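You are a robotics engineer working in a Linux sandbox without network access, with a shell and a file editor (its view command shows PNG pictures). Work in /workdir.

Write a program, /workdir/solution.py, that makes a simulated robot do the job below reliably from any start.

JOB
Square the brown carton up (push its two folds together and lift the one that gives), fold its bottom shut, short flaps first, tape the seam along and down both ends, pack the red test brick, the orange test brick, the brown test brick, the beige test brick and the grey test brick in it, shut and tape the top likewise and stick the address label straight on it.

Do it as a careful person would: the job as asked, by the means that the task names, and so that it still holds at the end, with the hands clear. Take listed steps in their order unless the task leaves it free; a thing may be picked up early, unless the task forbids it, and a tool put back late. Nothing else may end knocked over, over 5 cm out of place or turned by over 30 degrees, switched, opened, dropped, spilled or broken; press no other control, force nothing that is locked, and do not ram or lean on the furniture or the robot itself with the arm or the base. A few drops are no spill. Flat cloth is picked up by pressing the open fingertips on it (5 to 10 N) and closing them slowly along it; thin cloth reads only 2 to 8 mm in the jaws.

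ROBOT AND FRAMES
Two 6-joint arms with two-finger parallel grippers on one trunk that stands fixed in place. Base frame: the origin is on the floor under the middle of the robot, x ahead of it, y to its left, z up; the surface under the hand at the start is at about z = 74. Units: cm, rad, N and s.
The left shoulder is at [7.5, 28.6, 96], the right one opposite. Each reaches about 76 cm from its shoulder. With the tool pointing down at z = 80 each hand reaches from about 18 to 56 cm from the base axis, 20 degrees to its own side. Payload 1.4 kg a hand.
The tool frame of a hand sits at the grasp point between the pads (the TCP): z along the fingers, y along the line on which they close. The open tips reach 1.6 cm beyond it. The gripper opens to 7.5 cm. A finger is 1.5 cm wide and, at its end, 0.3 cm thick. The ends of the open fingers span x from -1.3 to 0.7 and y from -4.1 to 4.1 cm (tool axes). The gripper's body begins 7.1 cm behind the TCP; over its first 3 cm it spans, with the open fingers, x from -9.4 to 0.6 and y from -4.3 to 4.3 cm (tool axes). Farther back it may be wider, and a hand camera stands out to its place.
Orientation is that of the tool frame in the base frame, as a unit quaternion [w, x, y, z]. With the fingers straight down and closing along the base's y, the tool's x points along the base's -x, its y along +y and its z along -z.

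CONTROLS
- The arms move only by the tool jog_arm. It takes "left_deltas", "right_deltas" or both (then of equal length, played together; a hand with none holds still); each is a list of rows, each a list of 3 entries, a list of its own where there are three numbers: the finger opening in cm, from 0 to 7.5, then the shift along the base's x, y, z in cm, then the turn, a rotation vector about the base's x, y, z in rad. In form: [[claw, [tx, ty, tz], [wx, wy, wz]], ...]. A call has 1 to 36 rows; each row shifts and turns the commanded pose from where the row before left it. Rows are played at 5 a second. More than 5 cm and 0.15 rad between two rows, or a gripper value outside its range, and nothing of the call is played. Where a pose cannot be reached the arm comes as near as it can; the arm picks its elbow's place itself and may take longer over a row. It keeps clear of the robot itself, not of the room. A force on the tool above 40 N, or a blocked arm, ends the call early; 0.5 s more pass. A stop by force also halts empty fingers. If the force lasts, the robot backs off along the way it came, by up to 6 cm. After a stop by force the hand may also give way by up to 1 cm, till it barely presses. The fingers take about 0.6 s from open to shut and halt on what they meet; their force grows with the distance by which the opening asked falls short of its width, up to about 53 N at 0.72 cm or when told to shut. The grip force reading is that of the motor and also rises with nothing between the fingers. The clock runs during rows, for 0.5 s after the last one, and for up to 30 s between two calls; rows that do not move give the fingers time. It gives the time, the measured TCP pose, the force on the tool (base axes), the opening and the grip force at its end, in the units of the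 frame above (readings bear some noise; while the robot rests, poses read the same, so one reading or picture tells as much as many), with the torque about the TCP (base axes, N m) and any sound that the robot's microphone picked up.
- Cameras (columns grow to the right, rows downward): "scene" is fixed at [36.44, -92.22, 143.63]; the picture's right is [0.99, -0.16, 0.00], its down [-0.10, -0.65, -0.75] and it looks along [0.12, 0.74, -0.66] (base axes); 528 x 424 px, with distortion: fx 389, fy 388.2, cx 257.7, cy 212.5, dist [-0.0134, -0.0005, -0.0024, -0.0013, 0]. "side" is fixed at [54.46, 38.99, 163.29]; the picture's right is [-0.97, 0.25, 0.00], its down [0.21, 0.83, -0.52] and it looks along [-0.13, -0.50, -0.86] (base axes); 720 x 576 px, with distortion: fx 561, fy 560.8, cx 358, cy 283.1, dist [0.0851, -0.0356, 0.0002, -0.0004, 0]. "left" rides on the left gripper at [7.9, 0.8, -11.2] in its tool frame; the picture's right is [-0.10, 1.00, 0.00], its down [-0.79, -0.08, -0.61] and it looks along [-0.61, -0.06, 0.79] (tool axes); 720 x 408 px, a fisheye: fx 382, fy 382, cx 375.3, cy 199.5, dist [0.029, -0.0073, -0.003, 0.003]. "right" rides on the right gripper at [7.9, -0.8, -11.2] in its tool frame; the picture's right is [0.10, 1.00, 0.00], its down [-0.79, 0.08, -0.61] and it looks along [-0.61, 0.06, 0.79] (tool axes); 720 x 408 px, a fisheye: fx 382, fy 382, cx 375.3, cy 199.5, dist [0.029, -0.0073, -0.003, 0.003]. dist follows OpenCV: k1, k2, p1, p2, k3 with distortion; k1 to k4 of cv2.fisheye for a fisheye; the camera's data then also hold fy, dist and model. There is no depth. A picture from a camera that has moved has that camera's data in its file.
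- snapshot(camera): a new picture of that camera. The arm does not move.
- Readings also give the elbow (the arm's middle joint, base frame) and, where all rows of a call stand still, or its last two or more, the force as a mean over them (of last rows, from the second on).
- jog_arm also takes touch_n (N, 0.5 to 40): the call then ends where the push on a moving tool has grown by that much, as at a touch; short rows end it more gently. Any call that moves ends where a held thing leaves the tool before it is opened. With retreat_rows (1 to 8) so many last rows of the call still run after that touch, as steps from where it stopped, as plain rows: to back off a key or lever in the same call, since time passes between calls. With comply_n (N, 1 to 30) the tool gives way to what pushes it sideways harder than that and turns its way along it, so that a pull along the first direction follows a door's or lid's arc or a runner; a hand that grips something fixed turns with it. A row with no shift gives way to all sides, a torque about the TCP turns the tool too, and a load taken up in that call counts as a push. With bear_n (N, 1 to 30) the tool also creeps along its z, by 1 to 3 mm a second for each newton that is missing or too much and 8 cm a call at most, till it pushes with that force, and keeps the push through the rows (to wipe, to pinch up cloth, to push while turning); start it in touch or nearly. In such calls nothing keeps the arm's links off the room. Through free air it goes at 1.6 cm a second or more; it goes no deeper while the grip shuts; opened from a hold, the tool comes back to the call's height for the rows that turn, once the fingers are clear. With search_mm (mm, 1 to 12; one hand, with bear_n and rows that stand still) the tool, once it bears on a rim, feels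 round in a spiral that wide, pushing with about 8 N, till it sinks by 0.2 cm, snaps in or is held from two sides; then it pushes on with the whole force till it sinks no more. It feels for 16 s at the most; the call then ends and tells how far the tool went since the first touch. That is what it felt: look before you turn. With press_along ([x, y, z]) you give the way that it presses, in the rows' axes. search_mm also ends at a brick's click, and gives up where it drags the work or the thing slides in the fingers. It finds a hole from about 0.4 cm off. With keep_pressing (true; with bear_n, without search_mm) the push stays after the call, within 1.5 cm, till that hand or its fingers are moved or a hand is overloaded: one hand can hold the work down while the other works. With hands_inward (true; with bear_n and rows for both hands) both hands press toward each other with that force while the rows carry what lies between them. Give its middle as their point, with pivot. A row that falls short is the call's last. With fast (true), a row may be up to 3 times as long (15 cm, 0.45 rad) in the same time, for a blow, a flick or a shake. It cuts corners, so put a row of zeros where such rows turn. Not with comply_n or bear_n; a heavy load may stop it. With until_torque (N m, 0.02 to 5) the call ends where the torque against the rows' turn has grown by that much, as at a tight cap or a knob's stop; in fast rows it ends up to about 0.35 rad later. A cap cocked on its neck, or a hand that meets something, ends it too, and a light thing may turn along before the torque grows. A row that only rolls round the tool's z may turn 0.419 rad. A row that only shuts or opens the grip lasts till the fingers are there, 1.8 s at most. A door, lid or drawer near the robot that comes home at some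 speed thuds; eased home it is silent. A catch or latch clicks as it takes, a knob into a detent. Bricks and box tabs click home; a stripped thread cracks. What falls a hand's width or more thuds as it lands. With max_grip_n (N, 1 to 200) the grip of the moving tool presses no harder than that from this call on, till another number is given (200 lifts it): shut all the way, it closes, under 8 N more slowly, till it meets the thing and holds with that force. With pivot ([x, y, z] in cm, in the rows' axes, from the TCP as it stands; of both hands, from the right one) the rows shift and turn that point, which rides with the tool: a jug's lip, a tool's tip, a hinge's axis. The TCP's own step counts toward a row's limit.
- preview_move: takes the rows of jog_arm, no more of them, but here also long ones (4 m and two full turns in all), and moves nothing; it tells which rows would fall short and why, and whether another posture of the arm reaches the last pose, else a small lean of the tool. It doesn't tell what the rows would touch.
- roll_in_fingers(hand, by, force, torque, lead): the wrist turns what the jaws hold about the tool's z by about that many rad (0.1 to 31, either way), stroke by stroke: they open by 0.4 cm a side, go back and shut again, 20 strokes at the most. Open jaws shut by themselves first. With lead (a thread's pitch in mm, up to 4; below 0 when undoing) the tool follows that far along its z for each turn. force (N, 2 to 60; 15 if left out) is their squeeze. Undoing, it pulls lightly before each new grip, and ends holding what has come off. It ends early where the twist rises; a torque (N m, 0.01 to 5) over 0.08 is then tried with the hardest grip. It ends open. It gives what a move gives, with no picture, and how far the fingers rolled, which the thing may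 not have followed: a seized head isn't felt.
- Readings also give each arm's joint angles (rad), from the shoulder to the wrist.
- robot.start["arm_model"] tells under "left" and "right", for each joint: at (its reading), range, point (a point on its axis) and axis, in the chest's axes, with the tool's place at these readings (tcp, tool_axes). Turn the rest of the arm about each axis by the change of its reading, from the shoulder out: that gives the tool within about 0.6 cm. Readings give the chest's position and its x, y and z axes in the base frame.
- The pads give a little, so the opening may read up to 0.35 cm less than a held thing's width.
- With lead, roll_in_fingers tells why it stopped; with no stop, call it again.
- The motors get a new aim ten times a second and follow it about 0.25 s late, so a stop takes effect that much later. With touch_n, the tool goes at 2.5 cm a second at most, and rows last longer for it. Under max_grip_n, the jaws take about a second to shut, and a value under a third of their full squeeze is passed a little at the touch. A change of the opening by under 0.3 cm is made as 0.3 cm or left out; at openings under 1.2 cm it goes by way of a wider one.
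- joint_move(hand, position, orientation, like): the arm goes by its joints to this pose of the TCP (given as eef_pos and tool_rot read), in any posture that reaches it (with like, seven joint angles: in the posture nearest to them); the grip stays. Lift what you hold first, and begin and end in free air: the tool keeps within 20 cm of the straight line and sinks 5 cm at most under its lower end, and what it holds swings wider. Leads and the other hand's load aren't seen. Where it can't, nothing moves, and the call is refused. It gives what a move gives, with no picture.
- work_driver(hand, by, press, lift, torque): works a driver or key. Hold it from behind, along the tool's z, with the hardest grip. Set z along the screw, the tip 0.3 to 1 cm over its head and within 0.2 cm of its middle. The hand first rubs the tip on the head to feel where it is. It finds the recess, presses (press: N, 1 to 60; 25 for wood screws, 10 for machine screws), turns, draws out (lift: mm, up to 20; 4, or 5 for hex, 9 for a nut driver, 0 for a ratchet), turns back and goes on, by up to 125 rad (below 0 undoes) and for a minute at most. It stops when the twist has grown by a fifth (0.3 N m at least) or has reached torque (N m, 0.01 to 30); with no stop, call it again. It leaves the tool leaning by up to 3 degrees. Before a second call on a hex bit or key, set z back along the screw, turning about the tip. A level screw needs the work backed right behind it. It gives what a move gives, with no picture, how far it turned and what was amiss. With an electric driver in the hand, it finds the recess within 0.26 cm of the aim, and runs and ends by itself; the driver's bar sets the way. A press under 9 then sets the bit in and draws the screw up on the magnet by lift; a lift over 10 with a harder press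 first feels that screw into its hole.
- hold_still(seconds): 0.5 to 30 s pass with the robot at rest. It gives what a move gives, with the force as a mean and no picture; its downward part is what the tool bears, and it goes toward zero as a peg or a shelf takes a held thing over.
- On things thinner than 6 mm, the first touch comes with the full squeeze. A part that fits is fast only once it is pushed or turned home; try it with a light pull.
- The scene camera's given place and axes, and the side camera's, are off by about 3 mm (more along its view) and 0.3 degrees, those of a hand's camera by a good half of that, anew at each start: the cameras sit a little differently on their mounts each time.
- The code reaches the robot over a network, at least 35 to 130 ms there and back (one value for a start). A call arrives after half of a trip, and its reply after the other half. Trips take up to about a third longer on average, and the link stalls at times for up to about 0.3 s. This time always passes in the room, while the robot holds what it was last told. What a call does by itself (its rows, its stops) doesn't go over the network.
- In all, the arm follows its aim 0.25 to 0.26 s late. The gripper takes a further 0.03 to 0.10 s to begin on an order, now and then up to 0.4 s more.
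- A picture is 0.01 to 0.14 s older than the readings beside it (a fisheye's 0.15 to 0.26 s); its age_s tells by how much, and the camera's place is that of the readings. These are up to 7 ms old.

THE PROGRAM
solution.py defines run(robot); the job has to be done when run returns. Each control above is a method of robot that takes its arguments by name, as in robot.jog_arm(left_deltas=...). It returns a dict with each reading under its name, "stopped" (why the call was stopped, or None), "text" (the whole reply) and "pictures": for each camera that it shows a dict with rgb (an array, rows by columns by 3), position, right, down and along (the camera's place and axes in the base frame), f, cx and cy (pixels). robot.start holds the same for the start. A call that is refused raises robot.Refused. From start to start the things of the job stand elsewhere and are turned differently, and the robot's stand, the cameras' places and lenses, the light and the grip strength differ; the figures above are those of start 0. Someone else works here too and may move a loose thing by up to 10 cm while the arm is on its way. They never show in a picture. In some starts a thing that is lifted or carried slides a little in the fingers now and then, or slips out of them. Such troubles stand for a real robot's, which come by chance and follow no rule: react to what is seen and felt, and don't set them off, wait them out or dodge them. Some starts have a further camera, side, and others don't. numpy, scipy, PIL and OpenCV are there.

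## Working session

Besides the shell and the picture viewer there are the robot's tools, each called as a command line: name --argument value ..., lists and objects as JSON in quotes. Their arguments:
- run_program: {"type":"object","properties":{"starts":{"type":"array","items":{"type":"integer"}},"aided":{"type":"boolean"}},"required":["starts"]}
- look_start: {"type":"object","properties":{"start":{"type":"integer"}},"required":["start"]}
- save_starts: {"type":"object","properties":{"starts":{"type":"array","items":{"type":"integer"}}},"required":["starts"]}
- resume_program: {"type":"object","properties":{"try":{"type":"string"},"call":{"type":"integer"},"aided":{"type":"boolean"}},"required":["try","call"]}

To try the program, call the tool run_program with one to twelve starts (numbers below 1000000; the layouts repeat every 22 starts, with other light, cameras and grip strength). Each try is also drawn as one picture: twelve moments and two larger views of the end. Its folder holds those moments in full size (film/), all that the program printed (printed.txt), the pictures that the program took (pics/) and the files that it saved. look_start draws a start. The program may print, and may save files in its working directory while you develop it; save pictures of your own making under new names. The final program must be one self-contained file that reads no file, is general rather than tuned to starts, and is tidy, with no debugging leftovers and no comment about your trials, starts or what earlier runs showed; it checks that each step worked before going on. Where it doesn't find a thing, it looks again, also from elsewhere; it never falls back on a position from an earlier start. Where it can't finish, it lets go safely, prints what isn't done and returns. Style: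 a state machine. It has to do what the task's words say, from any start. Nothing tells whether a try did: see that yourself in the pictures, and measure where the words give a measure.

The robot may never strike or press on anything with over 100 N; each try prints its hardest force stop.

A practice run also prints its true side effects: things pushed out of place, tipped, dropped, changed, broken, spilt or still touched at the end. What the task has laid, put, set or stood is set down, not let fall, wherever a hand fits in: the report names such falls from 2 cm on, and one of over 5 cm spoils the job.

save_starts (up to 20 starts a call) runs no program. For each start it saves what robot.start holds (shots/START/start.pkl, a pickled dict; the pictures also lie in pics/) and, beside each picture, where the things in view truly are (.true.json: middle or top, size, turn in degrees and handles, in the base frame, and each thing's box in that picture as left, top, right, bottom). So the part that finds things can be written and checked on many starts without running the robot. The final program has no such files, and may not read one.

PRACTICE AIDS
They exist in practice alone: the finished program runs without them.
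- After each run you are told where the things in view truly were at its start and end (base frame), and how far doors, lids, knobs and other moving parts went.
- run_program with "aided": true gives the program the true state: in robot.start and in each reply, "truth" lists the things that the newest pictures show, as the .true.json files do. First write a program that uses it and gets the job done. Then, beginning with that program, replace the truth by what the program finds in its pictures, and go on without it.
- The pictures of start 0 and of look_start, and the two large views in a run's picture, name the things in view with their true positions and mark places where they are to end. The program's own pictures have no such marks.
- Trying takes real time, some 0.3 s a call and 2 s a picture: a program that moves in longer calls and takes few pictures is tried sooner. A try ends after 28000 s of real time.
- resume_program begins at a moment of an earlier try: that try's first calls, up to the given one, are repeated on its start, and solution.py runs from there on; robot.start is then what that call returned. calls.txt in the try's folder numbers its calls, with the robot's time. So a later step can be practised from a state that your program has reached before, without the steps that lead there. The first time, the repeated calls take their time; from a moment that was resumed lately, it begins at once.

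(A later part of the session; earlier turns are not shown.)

```bash
cd /workdir; cat src/h_flaps.py
```

```text
CREASE = 45
DRIFT = vec(-1.3, -1.6, 4)  # how the carton gives while its short flaps are creased
CORNER = 5.5  # the opening with which the left hand fits round the carton's edge


def on_flap(out, angle, radius, lift=0.0):
    """A point over a flap's outer face and that face's normal, in the carton's frame.

    out is the way that the flap's wall faces; angle is 0 for an open flap and 90 for a shut one."""
    hinge = LONG * out if out[0] else SHORT * out - 0.4 * Z
    fold = turn(np.cross(out, Z), angle)
    return hinge + fold @ (radius * Z + lift * out), fold @ out


def at_end_walls(axis, left, right, squeeze=9.0, gap=0.0):
    """Commands for the closed fingertips to squeeze the end walls along the y of a frame; left and right are headings."""
    poses = {"right": (-1, heading(*right) @ turn(Z, 30)), "left": (1, heading(*left) @ turn(Z, 20))}
    return {hand: ARMS[hand].lean(axis * tip(R, (0, side * (LENGTH / 2 + 0.55 + gap), 0)), axis.R @ vec(0, -side * squeeze, 0.07 * squeeze))
            for hand, (side, R) in poses.items()}


def in_step(*steps):
    return {hand: [step[hand] for step in steps] for hand in HANDS}


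class Folding(Squaring):
    """Folding the upper flaps of the standing carton."""

    @property
    def box(self):
        return rim(self.upright, self.carton.numbers)

    def at(self, hand, R, point, force=(0, 0, 0)):
        """The command that holds the fingertips at a point of the carton, pushing with a force."""
        return ARMS[hand].lean(self.box * tip(R, point), self.box.R @ vec(*force))

    def bearing(self, force):
        """The command with which the left hand bears on the carton with a force, or with as much of it as the soft arm
        allows: an arm that trails its command by more than 9 cm counts as blocked."""
        commands = (ARMS["left"].lean(self.rest, self.box.R @ vec(*force) * share) for share in 0.97 ** np.arange(70))
        return next((command for command in commands if command.gap(self.rig.pose("left"))[0] < 8.5), self.rest)

    def bear_down(self, pose, *force):
        """Makes the left fingertips bear on the carton from where they are read to be."""
        self.rest = pose.shifted(self.rig.pose("left")(TIP) - pose(TIP))
        self.brace(*force)

    def brace(self, *force):
        if not self.rig.move(left=self.bearing(force), speed=1.2, rest=2):
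            raise Setback("the left hand could not bear on the carton", "seek_carton")

    def ready(self, claws, hover, unfold=False):
        """Takes the hands to their poses by the standing carton, hover(), and follows it if it is seen to stand elsewhere."""
        for _ in range(3):
            before, poses = self.box, hover()
            for hand, pose in poses.items():
                self.travel(hand, pose, claws[hand])
            self.rig.settle(**poses)
            if not self.look(self.carton, "scene", *poses, count=60, unfold=unfold):
                break
            distance, angle = before.gap(self.box)
            if distance < 2 and angle < 7:
                return
        raise Setback("the carton was not where it had been", "seek_carton")

    def check_place(self):
        if self.tries < 3 and np.greater(on_table(self.carton.numbers).gap(on_table(self.work_place)), (4.2, 10)).any():
            raise Setback("the carton has strayed from the work place", "shift_carton")

    def squeeze_ends(self, tips):
        """Takes the carton between the closed fingertips; tips(squeeze, gap) gives the commands for both hands."""
        rig = self.rig
        for hand, pose in tips(0, 3).items():
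            self.travel(hand, pose, 0)
        rig.settle(**tips(0, 3))
        rig.move(**in_step(tips(0), tips(9)), speed=0.7, spin=3, rest=2)
        span = np.linalg.norm(rig.pose("left")(TIP) - rig.pose("right")(TIP))
        self.note("squeezed %.1f" % span, ["scene"])
        if abs(span - LENGTH - 1) > 2.5:
            raise Setback("the carton is not between the fingertips", "seek_carton")

    def shift_carton(self):
        """Slides the carton back to the work place. One whose walls can still shear is drawn by a flap instead."""
        if not self.upright and self.carton.numbers[7] < 50:
            return "crease_flaps"

        def tips(squeeze, gap=0.0):
            return at_end_walls(self.box * Pose((-5.5, 0, -4.5)), (-100, 32), (20, 26), squeeze, gap)

        self.squeeze_ends(tips)
        self.carton.numbers[:3] = self.work_place
        self.rig.move(**tips(9), speed=0.8, spin=2, rest=3)
        self.rig.move(**in_step(tips(0), tips(0, 3)), speed=1)
        self.inspect()
        return self.broken_off

    def poke(self, hand, side, angle, push=0.0, lift=0.5):
        """The closed fingertips on the short flap at the left (side 1) or the right (side -1)."""
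        point, normal = on_flap(side * Y, angle, 6.5, lift)
        if hand == "left":
            R = heading(-88, 24, -X)
        elif side < 0:
            R = plumb(np.interp(angle, [0, 90, 148], [32, 18, 10]), np.interp(angle, [0, 90, 153], [5, -16, -24]))
        else:
            R = plumb(np.interp(angle, [40, 90, 148], [25, 18, 10]), np.interp(angle, [40, 90, 148], [-18, -5, 8]))
        return self.at(hand, R, point, -push * normal)

    def by_right_flap(self, angle, radius=5.0, down=0.0):
        """The right hand with the right short flap between its fingers."""
        R = turn(-X, angle) @ turn(Y, -25) @ frame(-Z, -X)
        pose = self.at("right", R, on_flap(-Y, angle, radius)[0], (0, 0, -down))
        return pose.turned(turn(Z, self.carton.numbers[3] - 90), self.box(-SHORT * Y))

    def crease_flaps(self):
        """The open tube shears away from a push. So the right hand pinches its short flap, draws the carton by it to the
        work place and bends it in, which wedges the walls square; then the left hand bends the other one as far."""
        rig, (_, at_left, _, at_right) = self.rig, np.minimum(self.carton.numbers[4:], CREASE)
        self.ready({"left": OPEN, "right": 5}, lambda: {"left": VIEW_CARTON["left"], "right": self.by_right_flap(at_right, 11)})
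        rig.move(right=[self.by_right_flap(at_right, radius) for radius in (10, 5)], speed=1.2)
        rig.grip("right", 0)
        self.note("pinched %.2f" % rig.width("right"))
        if rig.width("right") < 0.12:
            raise Setback("the short flap is not in the fingers", "seek_carton")
        self.carton.numbers[:4] = *(self.work_place - DRIFT), 90
        rig.move(right=self.by_right_flap(at_right, down=0.3), speed=1, spin=3)
        rig.move(right=[self.by_right_flap(angle, down=1.5) for angle in np.linspace(at_right, CREASE + 3, 5)], speed=1, spin=4, rest=2)
        self.note("rolled")
        self.travel("left", self.poke("left", 1, at_left, lift=4.5), 0)
        rig.move(left=[self.poke("left", 1, angle, 3.5) for angle in np.linspace(at_left, CREASE, 4)], speed=1, rest=4)
        self.note("creased")
        rig.move(left=self.poke("left", 1, 24, lift=4), right=[self.by_right_flap(angle, down=0.5) for angle in (34, 24)], speed=1.2, spin=4)
        rig.grip("right", 4)
        rig.move(right=self.by_right_flap(24, 11), speed=2)
        self.carton.numbers[[0, 1, 2, 5, 7]] = *self.work_place, 24, 24

    def short_flaps(self):
        """Folds both short flaps in together, then each in turn far past shut, so that they stay down."""
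        rig, deepest = self.rig, (136, 136) if self.upright else (153, 147)
        _, at_left, _, at_right = np.minimum(self.carton.numbers[4:], 40)
        self.ready({"left": 0, "right": 0}, lambda: {"right": self.poke("right", -1, at_right, lift=4), "left": self.poke("left", 1, at_left, lift=4)})
        self.check_place()
        sweep = [(a, f) for a, f in ((-10, 0), (0, 0), (15, 3), (30, 4), (50, 4), (70, 4), (88, 3)) if a > min(at_left, at_right) - 8]
        rig.move(left=[self.poke("left", 1, a, f) for a, f in sweep], right=[self.poke("right", -1, a, f) for a, f in sweep], speed=1)
        self.note("both")
        rig.move(right=[self.poke("right", -1, a, 4) for a in (110, 125, deepest[0])], speed=1)
        rig.wait(8)
        self.note("right over")
        rig.move(right=[self.poke("right", -1, a) for a in (120, 90, 65)], left=[self.poke("left", 1, a) for a in (70, 45, 25)], speed=1.5)
        back = self.at("left", heading(-88, 14, -X), (0, LENGTH / 2 + 0.5, -3))
        rig.move(left=[self.poke("left", 1, 0, lift=4), back.shifted(2 * self.box.R[:, 1]), back])
        rig.move(right=[self.poke("right", 1, 40, lift=5), self.poke("right", 1, 40)])
        rig.move(right=[self.poke("right", 1, a, 4) for a in (65, 90, 110, 125, deepest[1])], speed=1)
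        rig.wait(8)
        self.note("left over")
        rig.move(right=[self.poke("right", 1, a) for a in (120, 90, 65)], speed=1.5)
        rig.move(right=rig.aim["right"].shifted(9 * Z), left=back.shifted(6 * self.box.R[:, 1] + 5 * Z))
        self.carton.numbers[[5, 7]] = self.carton.expected[[5, 7]] = 82
        self.inspect()
        if self.carton.numbers[[5, 7]].min() < 45:
            raise Setback("the short flaps do not stay down")

    def on_near(self, across, height, dip, force=(0, 0, 0)):
        return self.at("right", heading(12, dip), (across, -3, height), force)

    def on_far(self, angle, lead=0, force=(0, 0, 0), along=8.0):
        """The left hand with the far flap between its fingers, rolled ahead of it by lead degrees."""
        return self.at("left", turn(-Y, angle + lead) @ heading(-90, 20), on_flap(X, angle, 7)[0] + along * Y, force)

    def over_short_flaps(self, height, push=0.0):
        """The right hand across both short flaps: its fingertips on the left one and the corner of its body on the right one."""
        return self.at("right", plumb(5, 45), (-3.4, 6, height), (0, 0, -push))

    def roll_far_flap(self, *angles, lead=0, rest=2):
        self.rig.move(left=[self.on_far(angle, lead, (0, 0, -1)) for angle in angles], speed=1, spin=5, rest=rest)

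    def pinch_far_flap(self, angle):
        rig = self.rig
        self.ready({"left": OPEN, "right": 0}, lambda: {"right": self.on_near(-13, 8, 45), "left": self.on_far(angle, along=16)})
        self.check_place()
        rig.move(left=self.on_far(angle), speed=1.5)
        rig.move(left=self.on_far(angle, force=(0, 0, -1)), claws={"left": 0}, rest=3)
        self.note("pinched %.2f" % rig.width("left"))
        if not 0.12 < rig.width("left") < 0.8:
            raise Setback("the far flap is not in the fingers", "seek_carton")

    def start_far_flap(self):
        """Short flaps that stand a little high jam the long ones. They are held down till the far flap is over them."""
        rig = self.rig
        self.travel("right", self.over_short_flaps(11))
        rig.move(right=[self.over_short_flaps(2.5)], speed=1.5, rest=0)
        rig.move(right=[self.over_short_flaps(-0.8), self.over_short_flaps(-0.8, 5)], speed=0.8, rest=2)
        self.note("bridged", ["left"])
        self.roll_far_flap(20, 40, 52, lead=6)
        self.note("started w%.2f" % rig.width("left"))
        rig.move(right=self.over_short_flaps(11), speed=2)
        if rig.width("left") > 0.8:
            raise Setback("the far flap does not give", "seek_carton")

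    def fold_near_flap(self, far, firm):
        """The right fingertips push the near flap shut, against the left hand's pinch, and stay on it."""
        rig = self.rig
        self.travel("right", self.on_near(-12, 7.3, 45))
        self.roll_far_flap(far)
        held = rig.pose("left").inv() * self.box
        for steps in (((-9, 7.3, 45, 2, 0), (-5.5, 6.5, 45, 6, 2), (-3, 4, 50, 4, 5)), ((-3, 0.3, 55, 0, 8),)):
            rig.move(right=[self.on_near(across, height, dip, (ahead * firm, 0, -down)) for across, height, dip, ahead, down in steps],
                     left=[self.on_far(far, force=(-ahead * firm, 0, -1)) for *_, ahead, _ in steps], speed=1, rest=2)
            pinch = (self.box * held.inv())(TIP)
            box = self.box.turned(turn(Z, wrap(yaw_of(rig.pose("left") * held) - yaw_of(self.box))), pinch)
            self.carton.numbers[:3] = *(box.p + rig.pose("left")(TIP) - pinch)[:2], yaw_of(box)
            self.note("follow %s tip %s" % (self.carton.numbers[:3].round(1), self.box.inv()(rig.pose("right")(TIP)).round(1)))
            if self.box.inv()(rig.pose("right")(TIP))[0] < -7:
                raise Setback("the near flap does not give", "seek_carton" if self.upright else "short_flaps")

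    def long_flaps(self):
        """Creases both long flaps, which then stay more than half shut."""
        rig, (far, near) = self.rig, np.minimum(self.carton.numbers[[4, 6]], 55)
        if min(far, near) > 35:
            return
        self.pinch_far_flap(far)
        if far < 25 and self.upright:
            self.start_far_flap()
            far = 48
        far = far if far > 25 else 0
        self.fold_near_flap(far, near < 25)
        self.roll_far_flap(*(angle for angle in (20, 40, 60, 72) if angle > far), lead=6, rest=15)
        self.note("far 72")
        self.roll_far_flap(58, 48, rest=1)
        rig.grip("left", 3)
        rig.move(left=self.on_far(48, along=17), speed=1.5)
        rig.move(right=[self.on_near(-5, 6, 50), self.on_near(-9, 11, 50)], speed=2)
        self.carton.numbers[[4, 6]] = 50

    def astride(self, height, push=0.0):
        """The right fingertips on either side of the seam."""
        return self.at("right", plumb(0, -12 - 1.8 * height), (0, -8, height), (0, 0, -push))

    def at_corner(self, gap, height, force=(0, 0, 0)):
        """The left hand round the upper left edge: one fingertip across the seam and the other against the end wall."""
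        R = heading(-90, 46) @ turn(Z, -90)
        reach = CORNER / 2 * np.abs(R[:, 1])
        return self.at("left", R, vec(-0.5, LENGTH / 2 + gap, BOARD / 2 + height) - reach, force)

    def shut_flaps(self):
        """The right hand presses both long flaps shut, and the left one takes them over."""
        rig = self.rig
        self.ready({"left": CORNER, "right": OPEN}, lambda: {"left": self.at_corner(7, 5), "right": self.astride(9.5)}, unfold=True)
        if self.carton.numbers[[4, 6]].min() < 35:
            raise Setback("the long flaps stand open", "long_flaps")
        self.check_place()
        steps = ((7.5, 0, OPEN), (6, 0, OPEN), (4.5, 0, OPEN), *zip(np.linspace(3.6, 0.2, 9), np.linspace(1, 14, 9), np.linspace(OPEN, 3.5, 9)))
        rig.play({"right": [(self.astride(height, push), claw) for height, push, claw in (*steps, *steps[-1:] * 5)]})
        self.note("astride %s" % self.box.inv()(rig.pose("right")(TIP)).round(1))
        if abs(self.box.inv()(rig.pose("right")(TIP))[2]) > 1.6:
            raise Setback("the long flaps do not go shut", "seek_carton")
        self.carton.numbers[4:] = 90
        self.ready({"left": CORNER}, lambda: {"left": self.at_corner(3, 2.5)})
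        rig.move(left=[self.at_corner(1, 1.3), self.at_corner(0, 1.3, (0, -2.5, 0)), self.at_corner(0, 0, (0, -2.5, -4))], speed=0.6, rest=2)
        self.note("corner %s" % (self.box.R.T @ (rig.pose("left")(TIP) - self.at_corner(0, 0)(TIP))).round(1))
        if np.linalg.norm(rig.pose("left")(TIP) - self.at_corner(0, 0)(TIP)) > 1.6:
            raise Setback("the left hand missed the carton's edge", "seek_carton")
        self.bear_down(self.at_corner(0, 0), 0, -2.5, -11)
        self.holding = True
        rig.move(right=[self.astride(0), self.astride(7)], speed=1.5)
        self.travel("right", VIEW_CARTON["right"], OPEN)
        seen = self.look(self.carton, "scene", *HANDS, count=60)
        self.note("held %s" % self.box.inv()(rig.pose("left")(TIP)).round(1))
        if not seen or self.carton.numbers[[4, 6]].min() < 70:
            raise Setback("the left hand does not hold both long flaps", "seek_carton")
```

```bash
cd /workdir; cat src/i_tape.py
```

```text
TAIL = 5.8  # how far the roller goes down each end wall
END = LENGTH / 2 + ROLLER


def held_gun(hand, grip, numbers):
    """The gun in the hand, shifted and turned there by six numbers."""
    return [(hand * nudge(numbers) * grip.inv() * pose, part) for pose, part in GUN]


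class Taping(Folding):
    """Taping the seam from the right end wall to the left one, while the left hand holds the carton."""

    def stage_gun(self):
        """Lays the gun where the grip for taping is within reach."""
        if self.reach(WORK, self.gun.numbers) < 4:
            room = blocks_of(self.carton.parts())
            self.move_gun(next((p for p in PARKING[:2] if clearance(body_points(gun_shape(p)), room) > 9), PARKING[1]))

    def gun_at(self, along, height, slope):
        """The gun with its roller at a point over the seam; slope is the handle's, 90 when upright."""
        nose = -(turn(X, slope) @ Y)
        return self.box * Pose((0, along, height), np.column_stack([nose, np.cross(-X, nose), -X]))

    def roller(self, along, height, slope, force=(0, 0)):
        """The command with which the roller presses there, along the seam and upward."""
        gun, arm = self.gun_at(along, height, slope), ARMS["right"]
        return arm.lean(arm.lean(gun * self.gun_grip, self.box.R @ vec(0, *force), gun.p), GUN_WEIGHT * Z, gun(BALANCE))

    def roller_place(self):
        return (self.box.inv() * self.rig.pose("right") * self.gun_grip.inv()).p

    def roll(self, *steps, speed=0.5, **left):
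        """Takes the roller through places, each with its slope and force."""
        ran = self.rig.move(right=[self.roller(*step) for step in steps], speed=speed, spin=3, rest=2, **left)
        self.note("roll %s -> %s rips %d" % (np.round(steps[-1][:3], 1), self.roller_place().round(1), self.rig.heard["rip"]), roller=True)
        if not ran or not self.holds_gun():
            raise Setback("the taping was stopped", "seek_carton")

    def give_way(self, side):
        """Takes the carton to have slid as far as the roller, which presses on an end wall, has got."""
        slid = self.roller_place()[1] - side * (END - 0.5)
        self.carton.numbers[:2] += slid * self.box.R[:2, 1]
        if abs(slid) > 3.5:
            raise Setback("the carton slid away under the roller", "seek_carton")

    def fetch_gun(self):
        """Takes the gun to the right end wall, and finds how it truly sits in the hand and where that wall is."""
        rig, before = self.rig, self.box
        if not self.gun_grip:
            self.take_gun(WORK)
        self.travel("right", self.roller(-END - 5, 2, 95))
        self.check_gun()
        rig.settle(right=self.gun_at(-END - 5, 2, 95) * self.gun_grip)
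        gun = Thing(partial(held_gun, rig.pose("right"), self.gun_grip), np.zeros(6), (0.8, 0.4, 0.5, 2, 4, 2))
        shots = self.eyes.shoot("scene", *HANDS)
        self.eyes.fit([gun], shots, (2.0, 1.5, 1.0, 0.6, 0.4), others=self.carton.parts())
        self.note("gun fit %s %d/%d" % (gun.numbers, gun.matched, gun.seen))
        if gun.sure(30):
            self.gun_grip = self.gun_grip * nudge(gun.numbers).inv()
        if not self.eyes.refind(self.carton, shots, 40, gun.parts(), unfold=False) or np.greater(before.gap(self.box), (3, 8)).any():
            raise Setback("the carton was not where it had been", "seek_carton")

    def tape_right_end(self):
        """Presses the tape's end on the wall, against the left hand's push, and rolls up to the edge. The tape is heard
        to come off the roll; if it is not, the roller goes down again and presses harder."""
        roll, heard = self.roll, self.rig.heard
        for force in (7, 9):
            roll((-END - 2, -TAIL, 107), speed=1.5)
            roll((-END, -TAIL, 107), (-END, -TAIL, 107, (2.5, 0)), (-END, -TAIL, 107, (force, 0)),
                 left=[self.bearing((0, -push, -11)) for push in (2.5, 3.5, force - 1)], speed=0.7)
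            self.give_way(-1)
            roll((-END, -TAIL + 0.4, 107, (force, 0)), (-END, -2.5, 107, (force, 0.5)), speed=0.4)
            top = -0.6 + np.clip(-2.5 - self.roller_place()[2], 0, 1.2)
            roll((-END, top, 107, (force, 0.5)), speed=0.4)
            roll((-END, top, 105, (0.5, 0)), left=self.bearing((0, -2, -11)), speed=1)
            if heard["rip"] >= 2:
                return

    def hold(self, back, height, push=0.0):
        """The left fingertips over the far flap, beside the gun's path; back takes them towards the corner."""
        return self.at("left", heading(-128, 12) @ turn(Z, -50), (3.9 + back / 3, 5.5 + back, height + 0.9), (0, 0, -push))

    def tape_top(self):
        """Tapes the first third, which then holds the flaps while the left hand moves aside, and rolls on to the left edge."""
        rig, roll = self.rig, self.roll
        roll((-END - 0.3, 3.2, 98), (-11.1, 3.2, 88), (-11.1, 2.6, 86), speed=0.8)
        rig.settle(right=self.gun_at(-11.1, 2.6, 86) * self.gun_grip)
        roll((-11.1, 1.37, 86), (-11.1, 1.37, 86, (0, -3)))
        if self.roller_place()[2] < 0.4:
            raise Setback("the roller missed the top", "seek_carton")
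        roll((-11.1, 1.37, 86, (0, -8)), (-3, 1.37, 80, (0.5, -8)), speed=0.6)
        rig.move(left=[self.at_corner(0, 0), self.at_corner(1.5, 1.5), self.at_corner(2, 5), self.hold(5, 3)], speed=1.5)
        roll((4, 1.37, 60, (0.5, -8)), (9, 1.37, 48, (0.4, -7)), speed=0.6)
        back = next((back for back in (0, 1.5, 3) if ARMS["left"].margin(self.hold(back, 0, 10)) > 8), 4)
        rig.move(left=[self.hold(back, 1.5), self.hold(back, 0, 3)], claws={"left": 0}, speed=1, rest=2)
        self.bear_down(self.hold(back, 0), 0, 0, -20)
        roll((11.2, 1.37, 42, (0.3, -6)), speed=0.5)

    def tape_left_end(self):
        """Rolls down the left wall. Only the weight of the left hand holds the carton, so the push starts light."""
        roll, heard = self.roll, self.rig.heard
        roll((11.3, 1.6, 42), (END + 0.9, 1.4, 40), speed=0.8)
        before = heard["rip"]
        for force in (5.5, 7):
            roll((END + 0.7, -0.7, 40), speed=1)
            roll((END, -0.7, 40), (END, -0.7, 40, (-2.5, 0)), (END, -0.9, 40, (-force, -0.3)), left=[self.bearing((0, push, -20)) for push in (0, 2, 5)])
            self.give_way(1)
            roll((END, -TAIL, 40, (-force, -0.3)), speed=0.4)
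            self.give_way(1)
            if heard["rip"] >= before + 2:
                return
            roll((END + 0.7, -TAIL, 40), left=self.bearing((0, 0, -20)), speed=1)

    def cut_tape(self):
        """Tilts the blade into the tape, lets the carton go and draws the gun away."""
        rig, roll = self.rig, self.roll
        for slope in (50, 58):
            if not rig.heard["snap"]:
                roll((END, -TAIL, slope, (-3, 0)), speed=1)
        roll((END + 0.7, -TAIL, 45), left=self.bearing((0, 0, -6)), speed=1)
        rig.move(left=[self.rest, self.rest.shifted(3 * Z)], speed=1)
        rig.move(left=[self.hold(6, 6), self.at("left", heading(-110, 20), (14, 26, 12)), Pose((44, 22, 100), heading(-70, 25))], claws={"left": OPEN})
        self.holding = False
        roll((END + 1.5, -TAIL, 62), (END + 6, -TAIL + 1, 70), speed=0.8)
        roll((END + 6, 9, 65), speed=1.5)

    def draw_gun_back(self):
        """Takes the roller off the carton, so that it does not shove it once the left hand lets go."""
        (_, along, height), gun = self.roller_place(), self.rig.pose("right") * self.gun_grip.inv()
        out = self.box.R @ (4 * Z if height > 0.3 else 4 * np.sign(along) * Y)
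        self.rig.move(right=[self.with_gun(gun), self.with_gun(gun.shifted(out))], speed=1.5)

    def tape(self):
        if not self.holding:
            return "shut_flaps"
        self.fetch_gun()
        self.rig.heard.clear()
        try:
            self.tape_right_end()
            self.tape_top()
            self.tape_left_end()
            self.cut_tape()
        except Setback:
            self.draw_gun_back()
            raise
        self.note("rips %s" % self.rig.heard)

    def stow_gun(self):
        """Lays the gun down again where it was taken from."""
        if self.gun_grip:
            self.lay_gun(self.gun.numbers)

    def tape_seen(self, shots, along, height, normal):
        """How much more orange the seam's line is at a place than the card on both sides of it, in the best of the pictures."""
        points = self.box(np.array([[(v, along, height) for v in row] for row in ((-1.2, -0.4, 0.4, 1.2), (-6, -4.5, 4.5, 6))]))
        steps = [0]
        for shot in shots:
            pixels = shot.project(points)
            if unit(shot.pose.p - points[0, 1]) @ self.box.R @ normal > 0.15 and shot.sample(shot.free, pixels).min() > 0.99:
                warmth = shot.sample(shot.features, pixels)[..., 1:].sum(-1)
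                steps.append(np.median(warmth[0]) - np.median(warmth[1]))
        return max(steps)

    def check_tape(self):
        """Looks whether the tape runs along the whole seam and down both ends."""
        self.carton.numbers[4:] = 90
        shots = self.inspect()
        ends = [self.tape_seen(shots, side * LENGTH / 2, height, side * Y) for side in (-1, 1) for height in (-1.3, -2.3, -3.3)]
        top = [self.tape_seen(shots, along, BOARD / 2, Z) for along in np.linspace(-10.5, 10.5, 11)]
        self.note("tape seen %s %s" % (np.round(ends, 2), np.round(top, 2)))
        if min(ends + top) < 0.1 and self.tries < 2:
            raise Setback("the tape has not taken everywhere", "shut_flaps")
        self.seams += 1
        return "fetch_label" if self.upright else "lay_over"
```

```bash
cd /workdir; cat src/z_job.py; cat src/e_job.py; cat src/f_gun.py
```

```text
class Job(Labelling):
    """The state machine. A state that works out leads to the one that it returns, or else to the next in NEXT."""

    NEXT = {"survey": "clear_gun", "clear_gun": "slide_carton", "slide_carton": "open_carton", "open_carton": "square",
            "square": "stand_up", "stand_up": "stage_gun", "stage_gun": "crease_flaps", "crease_flaps": "short_flaps",
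            "short_flaps": "long_flaps", "long_flaps": "shut_flaps", "shut_flaps": "tape", "tape": "stow_gun",
            "stow_gun": "check_tape", "lay_over": "stand_upright", "stand_upright": "pack", "set_brick": "pack",
            "put_brick": "pack", "fetch_label": "stick_label", "stick_label": "rub_label", "rub_label": "return_gun",
            "return_gun": "done"}
    MOST_FAILURES = 7

    def back_off(self):
        """Takes the load off the hands and draws empty ones back from whatever they are at."""
        rig = self.rig
        for hand in HANDS:
            pose = rig.pose(hand)
            if self.loads[hand] or (self.holding and hand == "left"):
                continue
            if rig.aim[hand].gap(pose)[0] > 1.5 or clearance(self.balls(hand, pose), self.surroundings()) < 2:
                rig.move(**{hand: pose}, speed=2, claws={hand: max(rig.claw[hand], 2.5)})
                rig.move(**{hand: (pose * Pose(-4 * Z)).shifted(3 * Z)}, speed=1.5)

    def look_round(self, **views):
        """Pictures from all cameras, with the hands named a little farther from their poses at each new attempt."""
        for hand, pose in views.items():
            self.travel(hand, pose.shifted(vec(-2, 0, 1.5) * (self.tries % 4)), None if self.loads[hand] else OPEN)
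        self.rig.wait(0.5)
        return self.eyes.shoot(*self.eyes.errors)

    def seek_gun(self):
        """Looks for the gun all over its side of the table, then goes back to the step that needed it."""
        found = self.find_gun(self.look_round(right=VIEWS[0][1].shifted(vec(3, -4, 2))), 180)
        if not found:
            raise Setback("the tape gun was not found")
        self.gun = found
        return self.broken_off

    def seek_bricks(self):
        """Looks for the bricks that are not yet packed on the table, and for those that are not there in the carton."""
        shots = self.look_round(left=VIEWS[self.tries % 2][0], right=Pose((40, -22, 104), plumb(25, 10)))
        shots += self.look_round(left=VIEWS[2][0], right=VIEW_CARTON["right"])
        self.bricks = {}
        self.find_bricks(shots)
        for colour in set(BRICK_COLOURS) - {*self.bricks, *self.packed}:
            fallen = Thing(partial(brick_shape, colour), (*self.carton.numbers[:2], 0))
            if not self.eyes.best([fallen], shots, 9, 90, 1.0, self.carton.parts()).sure(20, 0.4):
                raise Setback(f"the {colour} brick was not found")
            self.packed[colour] = self.packing_grips()[0][-1]
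        return "pack"

    def seek_label(self):
        """Looks for the label on its feeder, and else on the carton."""
        shots = self.look_round(left=VIEW_CARTON["left"].shifted(12 * Y), right=VIEW_CARTON["right"])
        found = self.find_label(shots)
        if found:
            self.label = found
            return "fetch_label"
        if self.eyes.best([Thing(stuck_label, self.carton.numbers[:3] + (0, 0, 90))], shots, 10, 30).sure(40):
            return "return_gun"
        raise Setback("the label was not found")

    def seek_carton(self):
        """Finds where the carton is and which way up, and picks the step that goes on from there."""
        was, here = self.broken_off, self.carton.numbers[:3]
        self.holding = False
        self.back_off()
        self.stow_gun()
        shots = self.look_round(**VIEW_CARTON)
        if was in ("slide_carton", "open_carton", "square", "stand_up"):
            guesses = {state: Thing(tube_shape, (*here, angle), (20,), hinges=[3])
                       for state, angle in (("slide_carton", 2), ("square", 40), ("stand_up", 85))}
            guesses.update({"stage_gun": standing(False, here, SPREAD)} if was == "stand_up" else {})
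        elif was in ("lay_over", "stand_upright"):
            guesses = {"lay_over": standing(False, here, SHUT), "stand_upright": Thing(lying_shape, (*here, 90), (1,)),
                       "pack": standing(True, here, SPREAD)}
        else:
            guesses = {was: standing(self.upright, here, self.carton.numbers[4:])}
        found = [state for state, thing in guesses.items() if self.eyes.refind(thing, shots, 100, wide=15)]
        if not found:
            raise Setback("the carton was not found")
        state = max(found, key=lambda state: guesses[state].matched ** 2 / guesses[state].seen)
        self.carton, self.upright = guesses[state], self.upright or state == "pack"
        if self.carton.shape is tube_shape:
            angle = self.carton.numbers[3]
            return "slide_carton" if angle < 8 else "square" if angle < 74 else "stand_up"
        return state

    def work(self, state="survey"):
        """Runs the states till the job is done or one of them has failed too often. Gives the last state."""
        while state != "done":
            step = state, self.seams, len(self.packed)
            self.tries = self.failures[step]
            if self.tries == self.MOST_FAILURES:
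                break
            self.visits[state] += 1
            self.note("== %s t%.0f" % (state, self.rig.last["time"]), plain=True)
            try:
                state = getattr(self, state)() or self.NEXT[state]
            except Setback as setback:
                print(f"{state}: {setback}")
                self.failures[step] += 1
                if not state.startswith(("seek", "shift")):
                    self.broken_off = state
                state = setback.state or state
                with suppress(Setback):
                    self.back_off()
            if self.note("next", state=state): return state
        return state

    def leave(self):
        """Sets down what the hands still hold and takes them clear of everything."""
        self.holding = False
        with suppress(Setback):
            self.back_off()
        with suppress(Setback):
            self.stow_gun()
        for hand in HANDS:
            with suppress(Setback):
                if self.loads[hand] and self.rig.width(hand) > 2.8:
                    self.errand = self.errand[0], hand, self.bricks[self.errand[0]].numbers
                    self.set_brick()
                self.travel(hand, REST[hand], None if self.loads[hand] else OPEN)

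    def report(self, state):
        steps = {"squaring the carton up": self.visits["stage_gun"], "shutting and taping the bottom": self.seams > 0,
                 **{f"packing the {colour} brick": colour in self.packed for colour in BRICK_COLOURS},
                 "shutting and taping the top": self.seams > 1, "sticking the label on": self.visits["return_gun"],
                 "putting the tape gun back": state == "done" or self.gun_home is None}
        left = [step for step, done in steps.items() if not done]
        print(f"Gave up at {state}. Not done: {', '.join(left)}." if left else "The carton is packed, taped and labelled.")


def run(robot):
    job = Job(robot)
    state = job.work()
    if state != "survey":
        job.leave()
    job.report(state)


def other(hand):
    return HANDS[hand == "left"]


def body_points(parts):
    """Spheres of no size along the edges of a thing's parts."""
    points = np.vstack([pose(prism.points[::2]) for pose, prism in parts])
    return np.c_[points, np.zeros(len(points))]


VIEWS = (  # poses of the left and the right hand from which their cameras cover the table
    (Pose((33, 24, 100), heading(-5, 72)), Pose((33, -52, 100), heading(-15, 75))),
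    (Pose((42, 28, 98), frame((0.2, -0.2, -1), Y)), Pose((44, -28, 98), frame((0.25, 0, -1), Y))),
    (Pose((42, 6, 98), frame((0.3, 0, -1), (-0.5, -1, 0))), Pose((38, -44, 97), heading(55, 62))),
    (Pose((40, 10, 97), heading(-72, 52)), Pose((28, -36, 97), heading(10, 52))),
)


REST = {"left": Pose((34, 20, 108), heading(-40, 40)), "right": Pose((28, -52, 108), heading(10, 40))}
ROOM = [Block(Pose((55, -20, TABLE - 5)), (66, 200, 10)), Block(Pose((83, 0, 90)), (20, 80, 40))]  # the table, the instruction card


class Bench:
    """What is known about the things on the table, and the ways of finding them."""

    def __init__(self, robot):
        self.robot, self.rig = robot, Rig(robot)
        self.eyes = Eyes(robot, self.rig)
        self.carton = self.gun = self.label = self.gun_grip = self.gun_home = self.work_place = None
        self.label_grip = self.label_along = self.brick_grip = self.errand = None
        self.bricks, self.packed = {}, {}  # the bricks on the table, and the rows of those in the carton
        self.upright = self.holding = False  # whether the carton's top is up, and whether the left hand holds its flaps shut
        self.seams = 0
        self.visits, self.failures, self.tries, self.broken_off = Counter(), Counter(), 0, None
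        self.loads = {hand: [] for hand in HANDS}  # the parts of what each hand holds, in its own frame

    def find_bricks(self, shots):
        for colour in BRICK_COLOURS:
            if colour not in self.bricks and colour not in self.packed:
                spots = self.eyes.spots(colour, shots, (22, 78, -25, 52), TABLE + 2.5, 4, 3)
                guesses = [Thing(partial(brick_shape, colour), (*spot, 0)) for spot in spots]
                found = self.eyes.best(guesses, shots, 3, 90, 0.75, self.carton.parts())
                if found and found.sure(20 * math.sqrt(len(shots))):
                    self.bricks[colour] = found

    def find_gun(self, shots, spin=60):
        spots = self.eyes.spots("plastic", shots, (28, 85, -92, -20), TABLE + 5.5, 5, 3)
        found = self.eyes.best([Thing(gun_shape, (*spot, 15)) for spot in spots], shots, 2.25, spin, 0.75, self.carton.parts())
        return found if found and found.sure(40) else None

    def find_label(self, shots):
        spots = self.eyes.spots("white", shots, (46, 76, -15, 35), TABLE + LABEL_HEIGHT, 6, 4)
        found = self.eyes.best([Thing(label_shape, (*spot, 0)) for spot in spots], shots, 3, 50, 0.75)
        return found if found and found.sure(60, 0.7) else None

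    def survey(self):
        """Looks at the table from several sides, finds everything and calibrates the arms on it."""
        rig, eyes = self.rig, self.eyes
        shots = [eyes.develop(name, picture) for name, picture in rig.last.get("pictures", {}).items() if name in eyes.errors]
        self.bricks = {}
        for left, right in VIEWS:
            lower = -2.0 * self.tries * Z
            rig.glide(left=left.shifted(lower), right=right.shifted(lower))
            rig.wait(0.5)
            shots += eyes.shoot("scene", *HANDS)
        fixed = [shot for shot in shots if shot.name not in HANDS]
        self.carton = eyes.best([Thing(flat_shape, (45, -17, 10))], fixed[-2:], 21, 32, 1.5)
        if not self.carton.sure(60):
            raise Setback("the carton was not found")
        self.find_bricks(fixed[:4])
        self.gun = self.find_gun(fixed[-2:])
        if not eyes.calibrate([t for t in (self.carton, self.gun, *self.bricks.values()) if t], shots):
            raise Setback("the hands' cameras could not be matched with the table")
        self.bricks = {colour: thing for colour, thing in self.bricks.items() if thing.sure(150, 0.65)}
        self.find_bricks(shots)
        self.gun = self.gun if self.gun and self.gun.sure(150) else self.find_gun(shots)
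        self.label = self.find_label(shots)
        if not self.gun or not self.label or len(self.bricks) < len(BRICK_COLOURS):
            raise Setback("not everything was found")

    def obstacles(self, *but):
        """Blocks for the bricks on the table and the label feeder."""
        blocks = [Block(on_table(t.numbers, BRICK[2] / 2), BRICK) for colour, t in self.bricks.items() if colour not in but]
        return blocks + [Block(on_table(self.label.numbers, FEEDER[2] / 2) * Pose(2.6 * X), FEEDER)]

    def surroundings(self):
        """Blocks for all that a hand has to keep clear of."""
        gun = [] if self.gun_grip else blocks_of(self.gun.parts()[:2] + self.gun.parts()[3:])
        return ROOM + self.obstacles() + gun + blocks_of(self.carton.parts())

    def balls(self, hand, pose, claw=None):
        """Spheres that fill an arm and what it holds."""
        balls = arm_balls(hand, pose, self.rig.claw[hand] if claw is None else claw)
        if self.loads[hand]:
            balls = np.vstack([balls, body_points([(pose * place, prism) for place, prism in self.loads[hand]])])
        return balls

    def travel(self, hand, goal, claw=None):
        """Takes a hand to a pose by the plainest route that keeps clear of the things and of the other arm."""
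        rig, blocks, start = self.rig, self.surroundings(), self.rig.aim[hand]
        claw = rig.claw[hand] if claw is None else claw
        others = self.balls(other(hand), rig.aim[other(hand)])

        @lru_cache(maxsize=None)
        def room(a, b):
            poses = ARMS[hand].swing(a, b)
            sweep = [self.balls(hand, pose, claw) for pose in poses]
            return min(clearance(np.vstack(sweep), blocks), min(apart(balls, others) for balls in sweep[::-2]) - 2, ease(hand, *poses[::-2]) / 5 + 1)

        leaving, arriving = ([[], [end.shifted(6 * Z)], [end.shifted(13 * Z)], [(end * Pose(-7 * Z)).shifted(4 * Z)]] for end in (start, goal))
        routes = [a + via + b + [goal] for via in ([], [REST[hand]]) for a in leaving for b in arriving]
        enough, best = min(2.5, room(goal, goal) - 0.2), (-np.inf, None)
        for route in sorted(routes, key=len):
            gap = min(room(a, b) for a, b in zip([start] + route, route))
            if gap > best[0] + 0.2:
                best = (gap, route)
            if gap >= enough:
                break
        self.note("travel %s %.1f via %d" % (hand, best[0], len(best[1]) - 1), quiet=best[0] >= 1.5)
        if not rig.glide(claws={hand: claw}, **{hand: best[1]}) and rig.aim[hand].gap(ARMS[hand].nearest(goal))[0] > 2:
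            raise Setback(f"the {hand} arm did not get through")

    def look(self, thing, *cameras, count=40, **options):
        """Fits a thing to new pictures from the cameras named, and if they don't show it, from all cameras."""
        shots = self.eyes.shoot(*cameras)
        if self.eyes.refind(thing, shots, count, **options):
            return True
        shots += self.eyes.shoot(*(name for name in self.eyes.errors if name not in cameras))
        return self.eyes.refind(thing, shots, count, **options)

    def approach(self, hand, thing, hover, claw, cameras=None, **options):
        """Takes a hand to its pose by a thing, hover(), and follows the thing if it is seen to lie elsewhere."""
        for _ in range(4):
            pose = hover()
            self.travel(hand, pose, claw)
            self.rig.settle(**{hand: pose})
            if not self.look(thing, *(cameras or [hand]), **options):
                return False
            distance, angle = pose.gap(hover())
            if distance < 1.5 and angle < 8:
                return True
        return False


GUN_WEIGHT = 5.0
WORK = Pose((-19.3, 3.2, -0.4), frame(turn(Y, -15) @ -Z, X))  # the grip for taping, with the camera towards the roller
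CARRY = [Pose((-20.3, 3.2, -0.4), frame(turn(Y, -tilt) @ -Z, -X)) for tilt in (20, 30, 42)]  # grips for moving the gun
PARKING = ((43, -60, 30), (41, -66, 20), (48, -72, 0), (48, -78, -10))  # the first two suit both kinds of grip


class Gun(Bench):
    """Picking the tape gun up and laying it down, always with the right hand."""

    def with_gun(self, gun):
        """The command under which the hand carries the gun at a pose."""
        return ARMS["right"].lean(gun * self.gun_grip, GUN_WEIGHT * Z, gun(BALANCE))

    def holds_gun(self):
        return 1.6 < self.rig.width("right") < 3.4 and self.rig.claw["right"] == 0

    def reach(self, grip, *places):
        """The least margin of the arm's joints for a grip on the gun lying at these places."""
        return ARMS["right"].margin(*((gun_lying(*place) * grip).shifted(rise * Z) for place in places for rise in (0, 7)))

    def take_gun(self, grip, rise=3.0):
        rig = self.rig

        def hold():
            return gun_lying(*self.gun.numbers) * grip

        if not self.approach("right", self.gun, lambda: hold().shifted(7 * Z), 6):
            raise Setback("the tape gun was not where it had been", "seek_gun")
        if self.gun_home is None:
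            self.gun_home = self.gun.numbers.copy()
        rig.move(right=[hold().shifted(3.5 * Z), hold()], speed=1.5, rest=2)
        rig.grip("right", 0)
        self.gun_grip, lying = grip, gun_lying(*self.gun.numbers)
        self.loads["right"] = [(grip.inv() * pose, prism) for pose, prism in GUN]
        if self.holds_gun():
            rig.move(right=[self.with_gun(lying), self.with_gun(lying.shifted(rise * Z))], speed=1)
        self.check_gun()

    def check_gun(self):
        if not self.holds_gun():
            self.rig.grip("right", 6)
            self.gun_grip, self.loads["right"] = None, []
            self.rig.move(right=self.rig.aim["right"].shifted(8 * Z))
            raise Setback("the tape gun is not in the hand", "seek_gun")

    def lay_gun(self, place):
        rig, lying = self.rig, gun_lying(*place)
        self.travel("right", self.with_gun(lying.shifted(3 * Z)))
        self.check_gun()
        rig.settle(right=lying.shifted(3 * Z) * self.gun_grip)
        rig.move(right=[self.with_gun(lying.shifted(0.3 * Z)), lying * self.gun_grip], speed=0.7, rest=2)
        rig.grip("right", 6)
        self.gun_grip, self.loads["right"] = None, []
        rig.move(right=rig.aim["right"].shifted(7 * Z), speed=2, rest=2)
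        self.gun.numbers = vec(*place)
        if not self.look(self.gun, "right"):
            raise Setback("the tape gun is not where it was laid", "seek_gun")

    def move_gun(self, place):
        if not self.gun_grip:
            self.take_gun(max(CARRY, key=lambda grip: min(self.reach(grip, self.gun.numbers, place), 20)))
        self.lay_gun(place)

    def return_gun(self):
        """Lays the gun back where it lay at first, or just beside that place if the carton now stands too near."""
        blocks = blocks_of(self.carton.parts())

        def merit(place):
            hands = [arm_balls("right", gun_lying(*place) * grip, 6) for grip in CARRY]
            room = clearance(np.vstack([body_points(gun_shape(place)), *hands]), blocks)
            return min(room, 1.5) - np.linalg.norm((place - self.gun_home) * (0.4, 0.4, 0.07))

        place = max((self.gun_home + (x, y, yaw) for x in (0, -1.5, 1.5) for y in (0, -1.5, -3) for yaw in (0, 8, 16)), key=merit)
        self.note("gun home %s %.1f" % (place - self.gun_home, merit(place)))
        self.move_gun(place)
        if np.greater(on_table(self.gun.numbers).gap(on_table(self.gun_home)), (3.6 + 0.2 * self.tries, 22)).any():
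            raise Setback("the tape gun is not back at its place")
```

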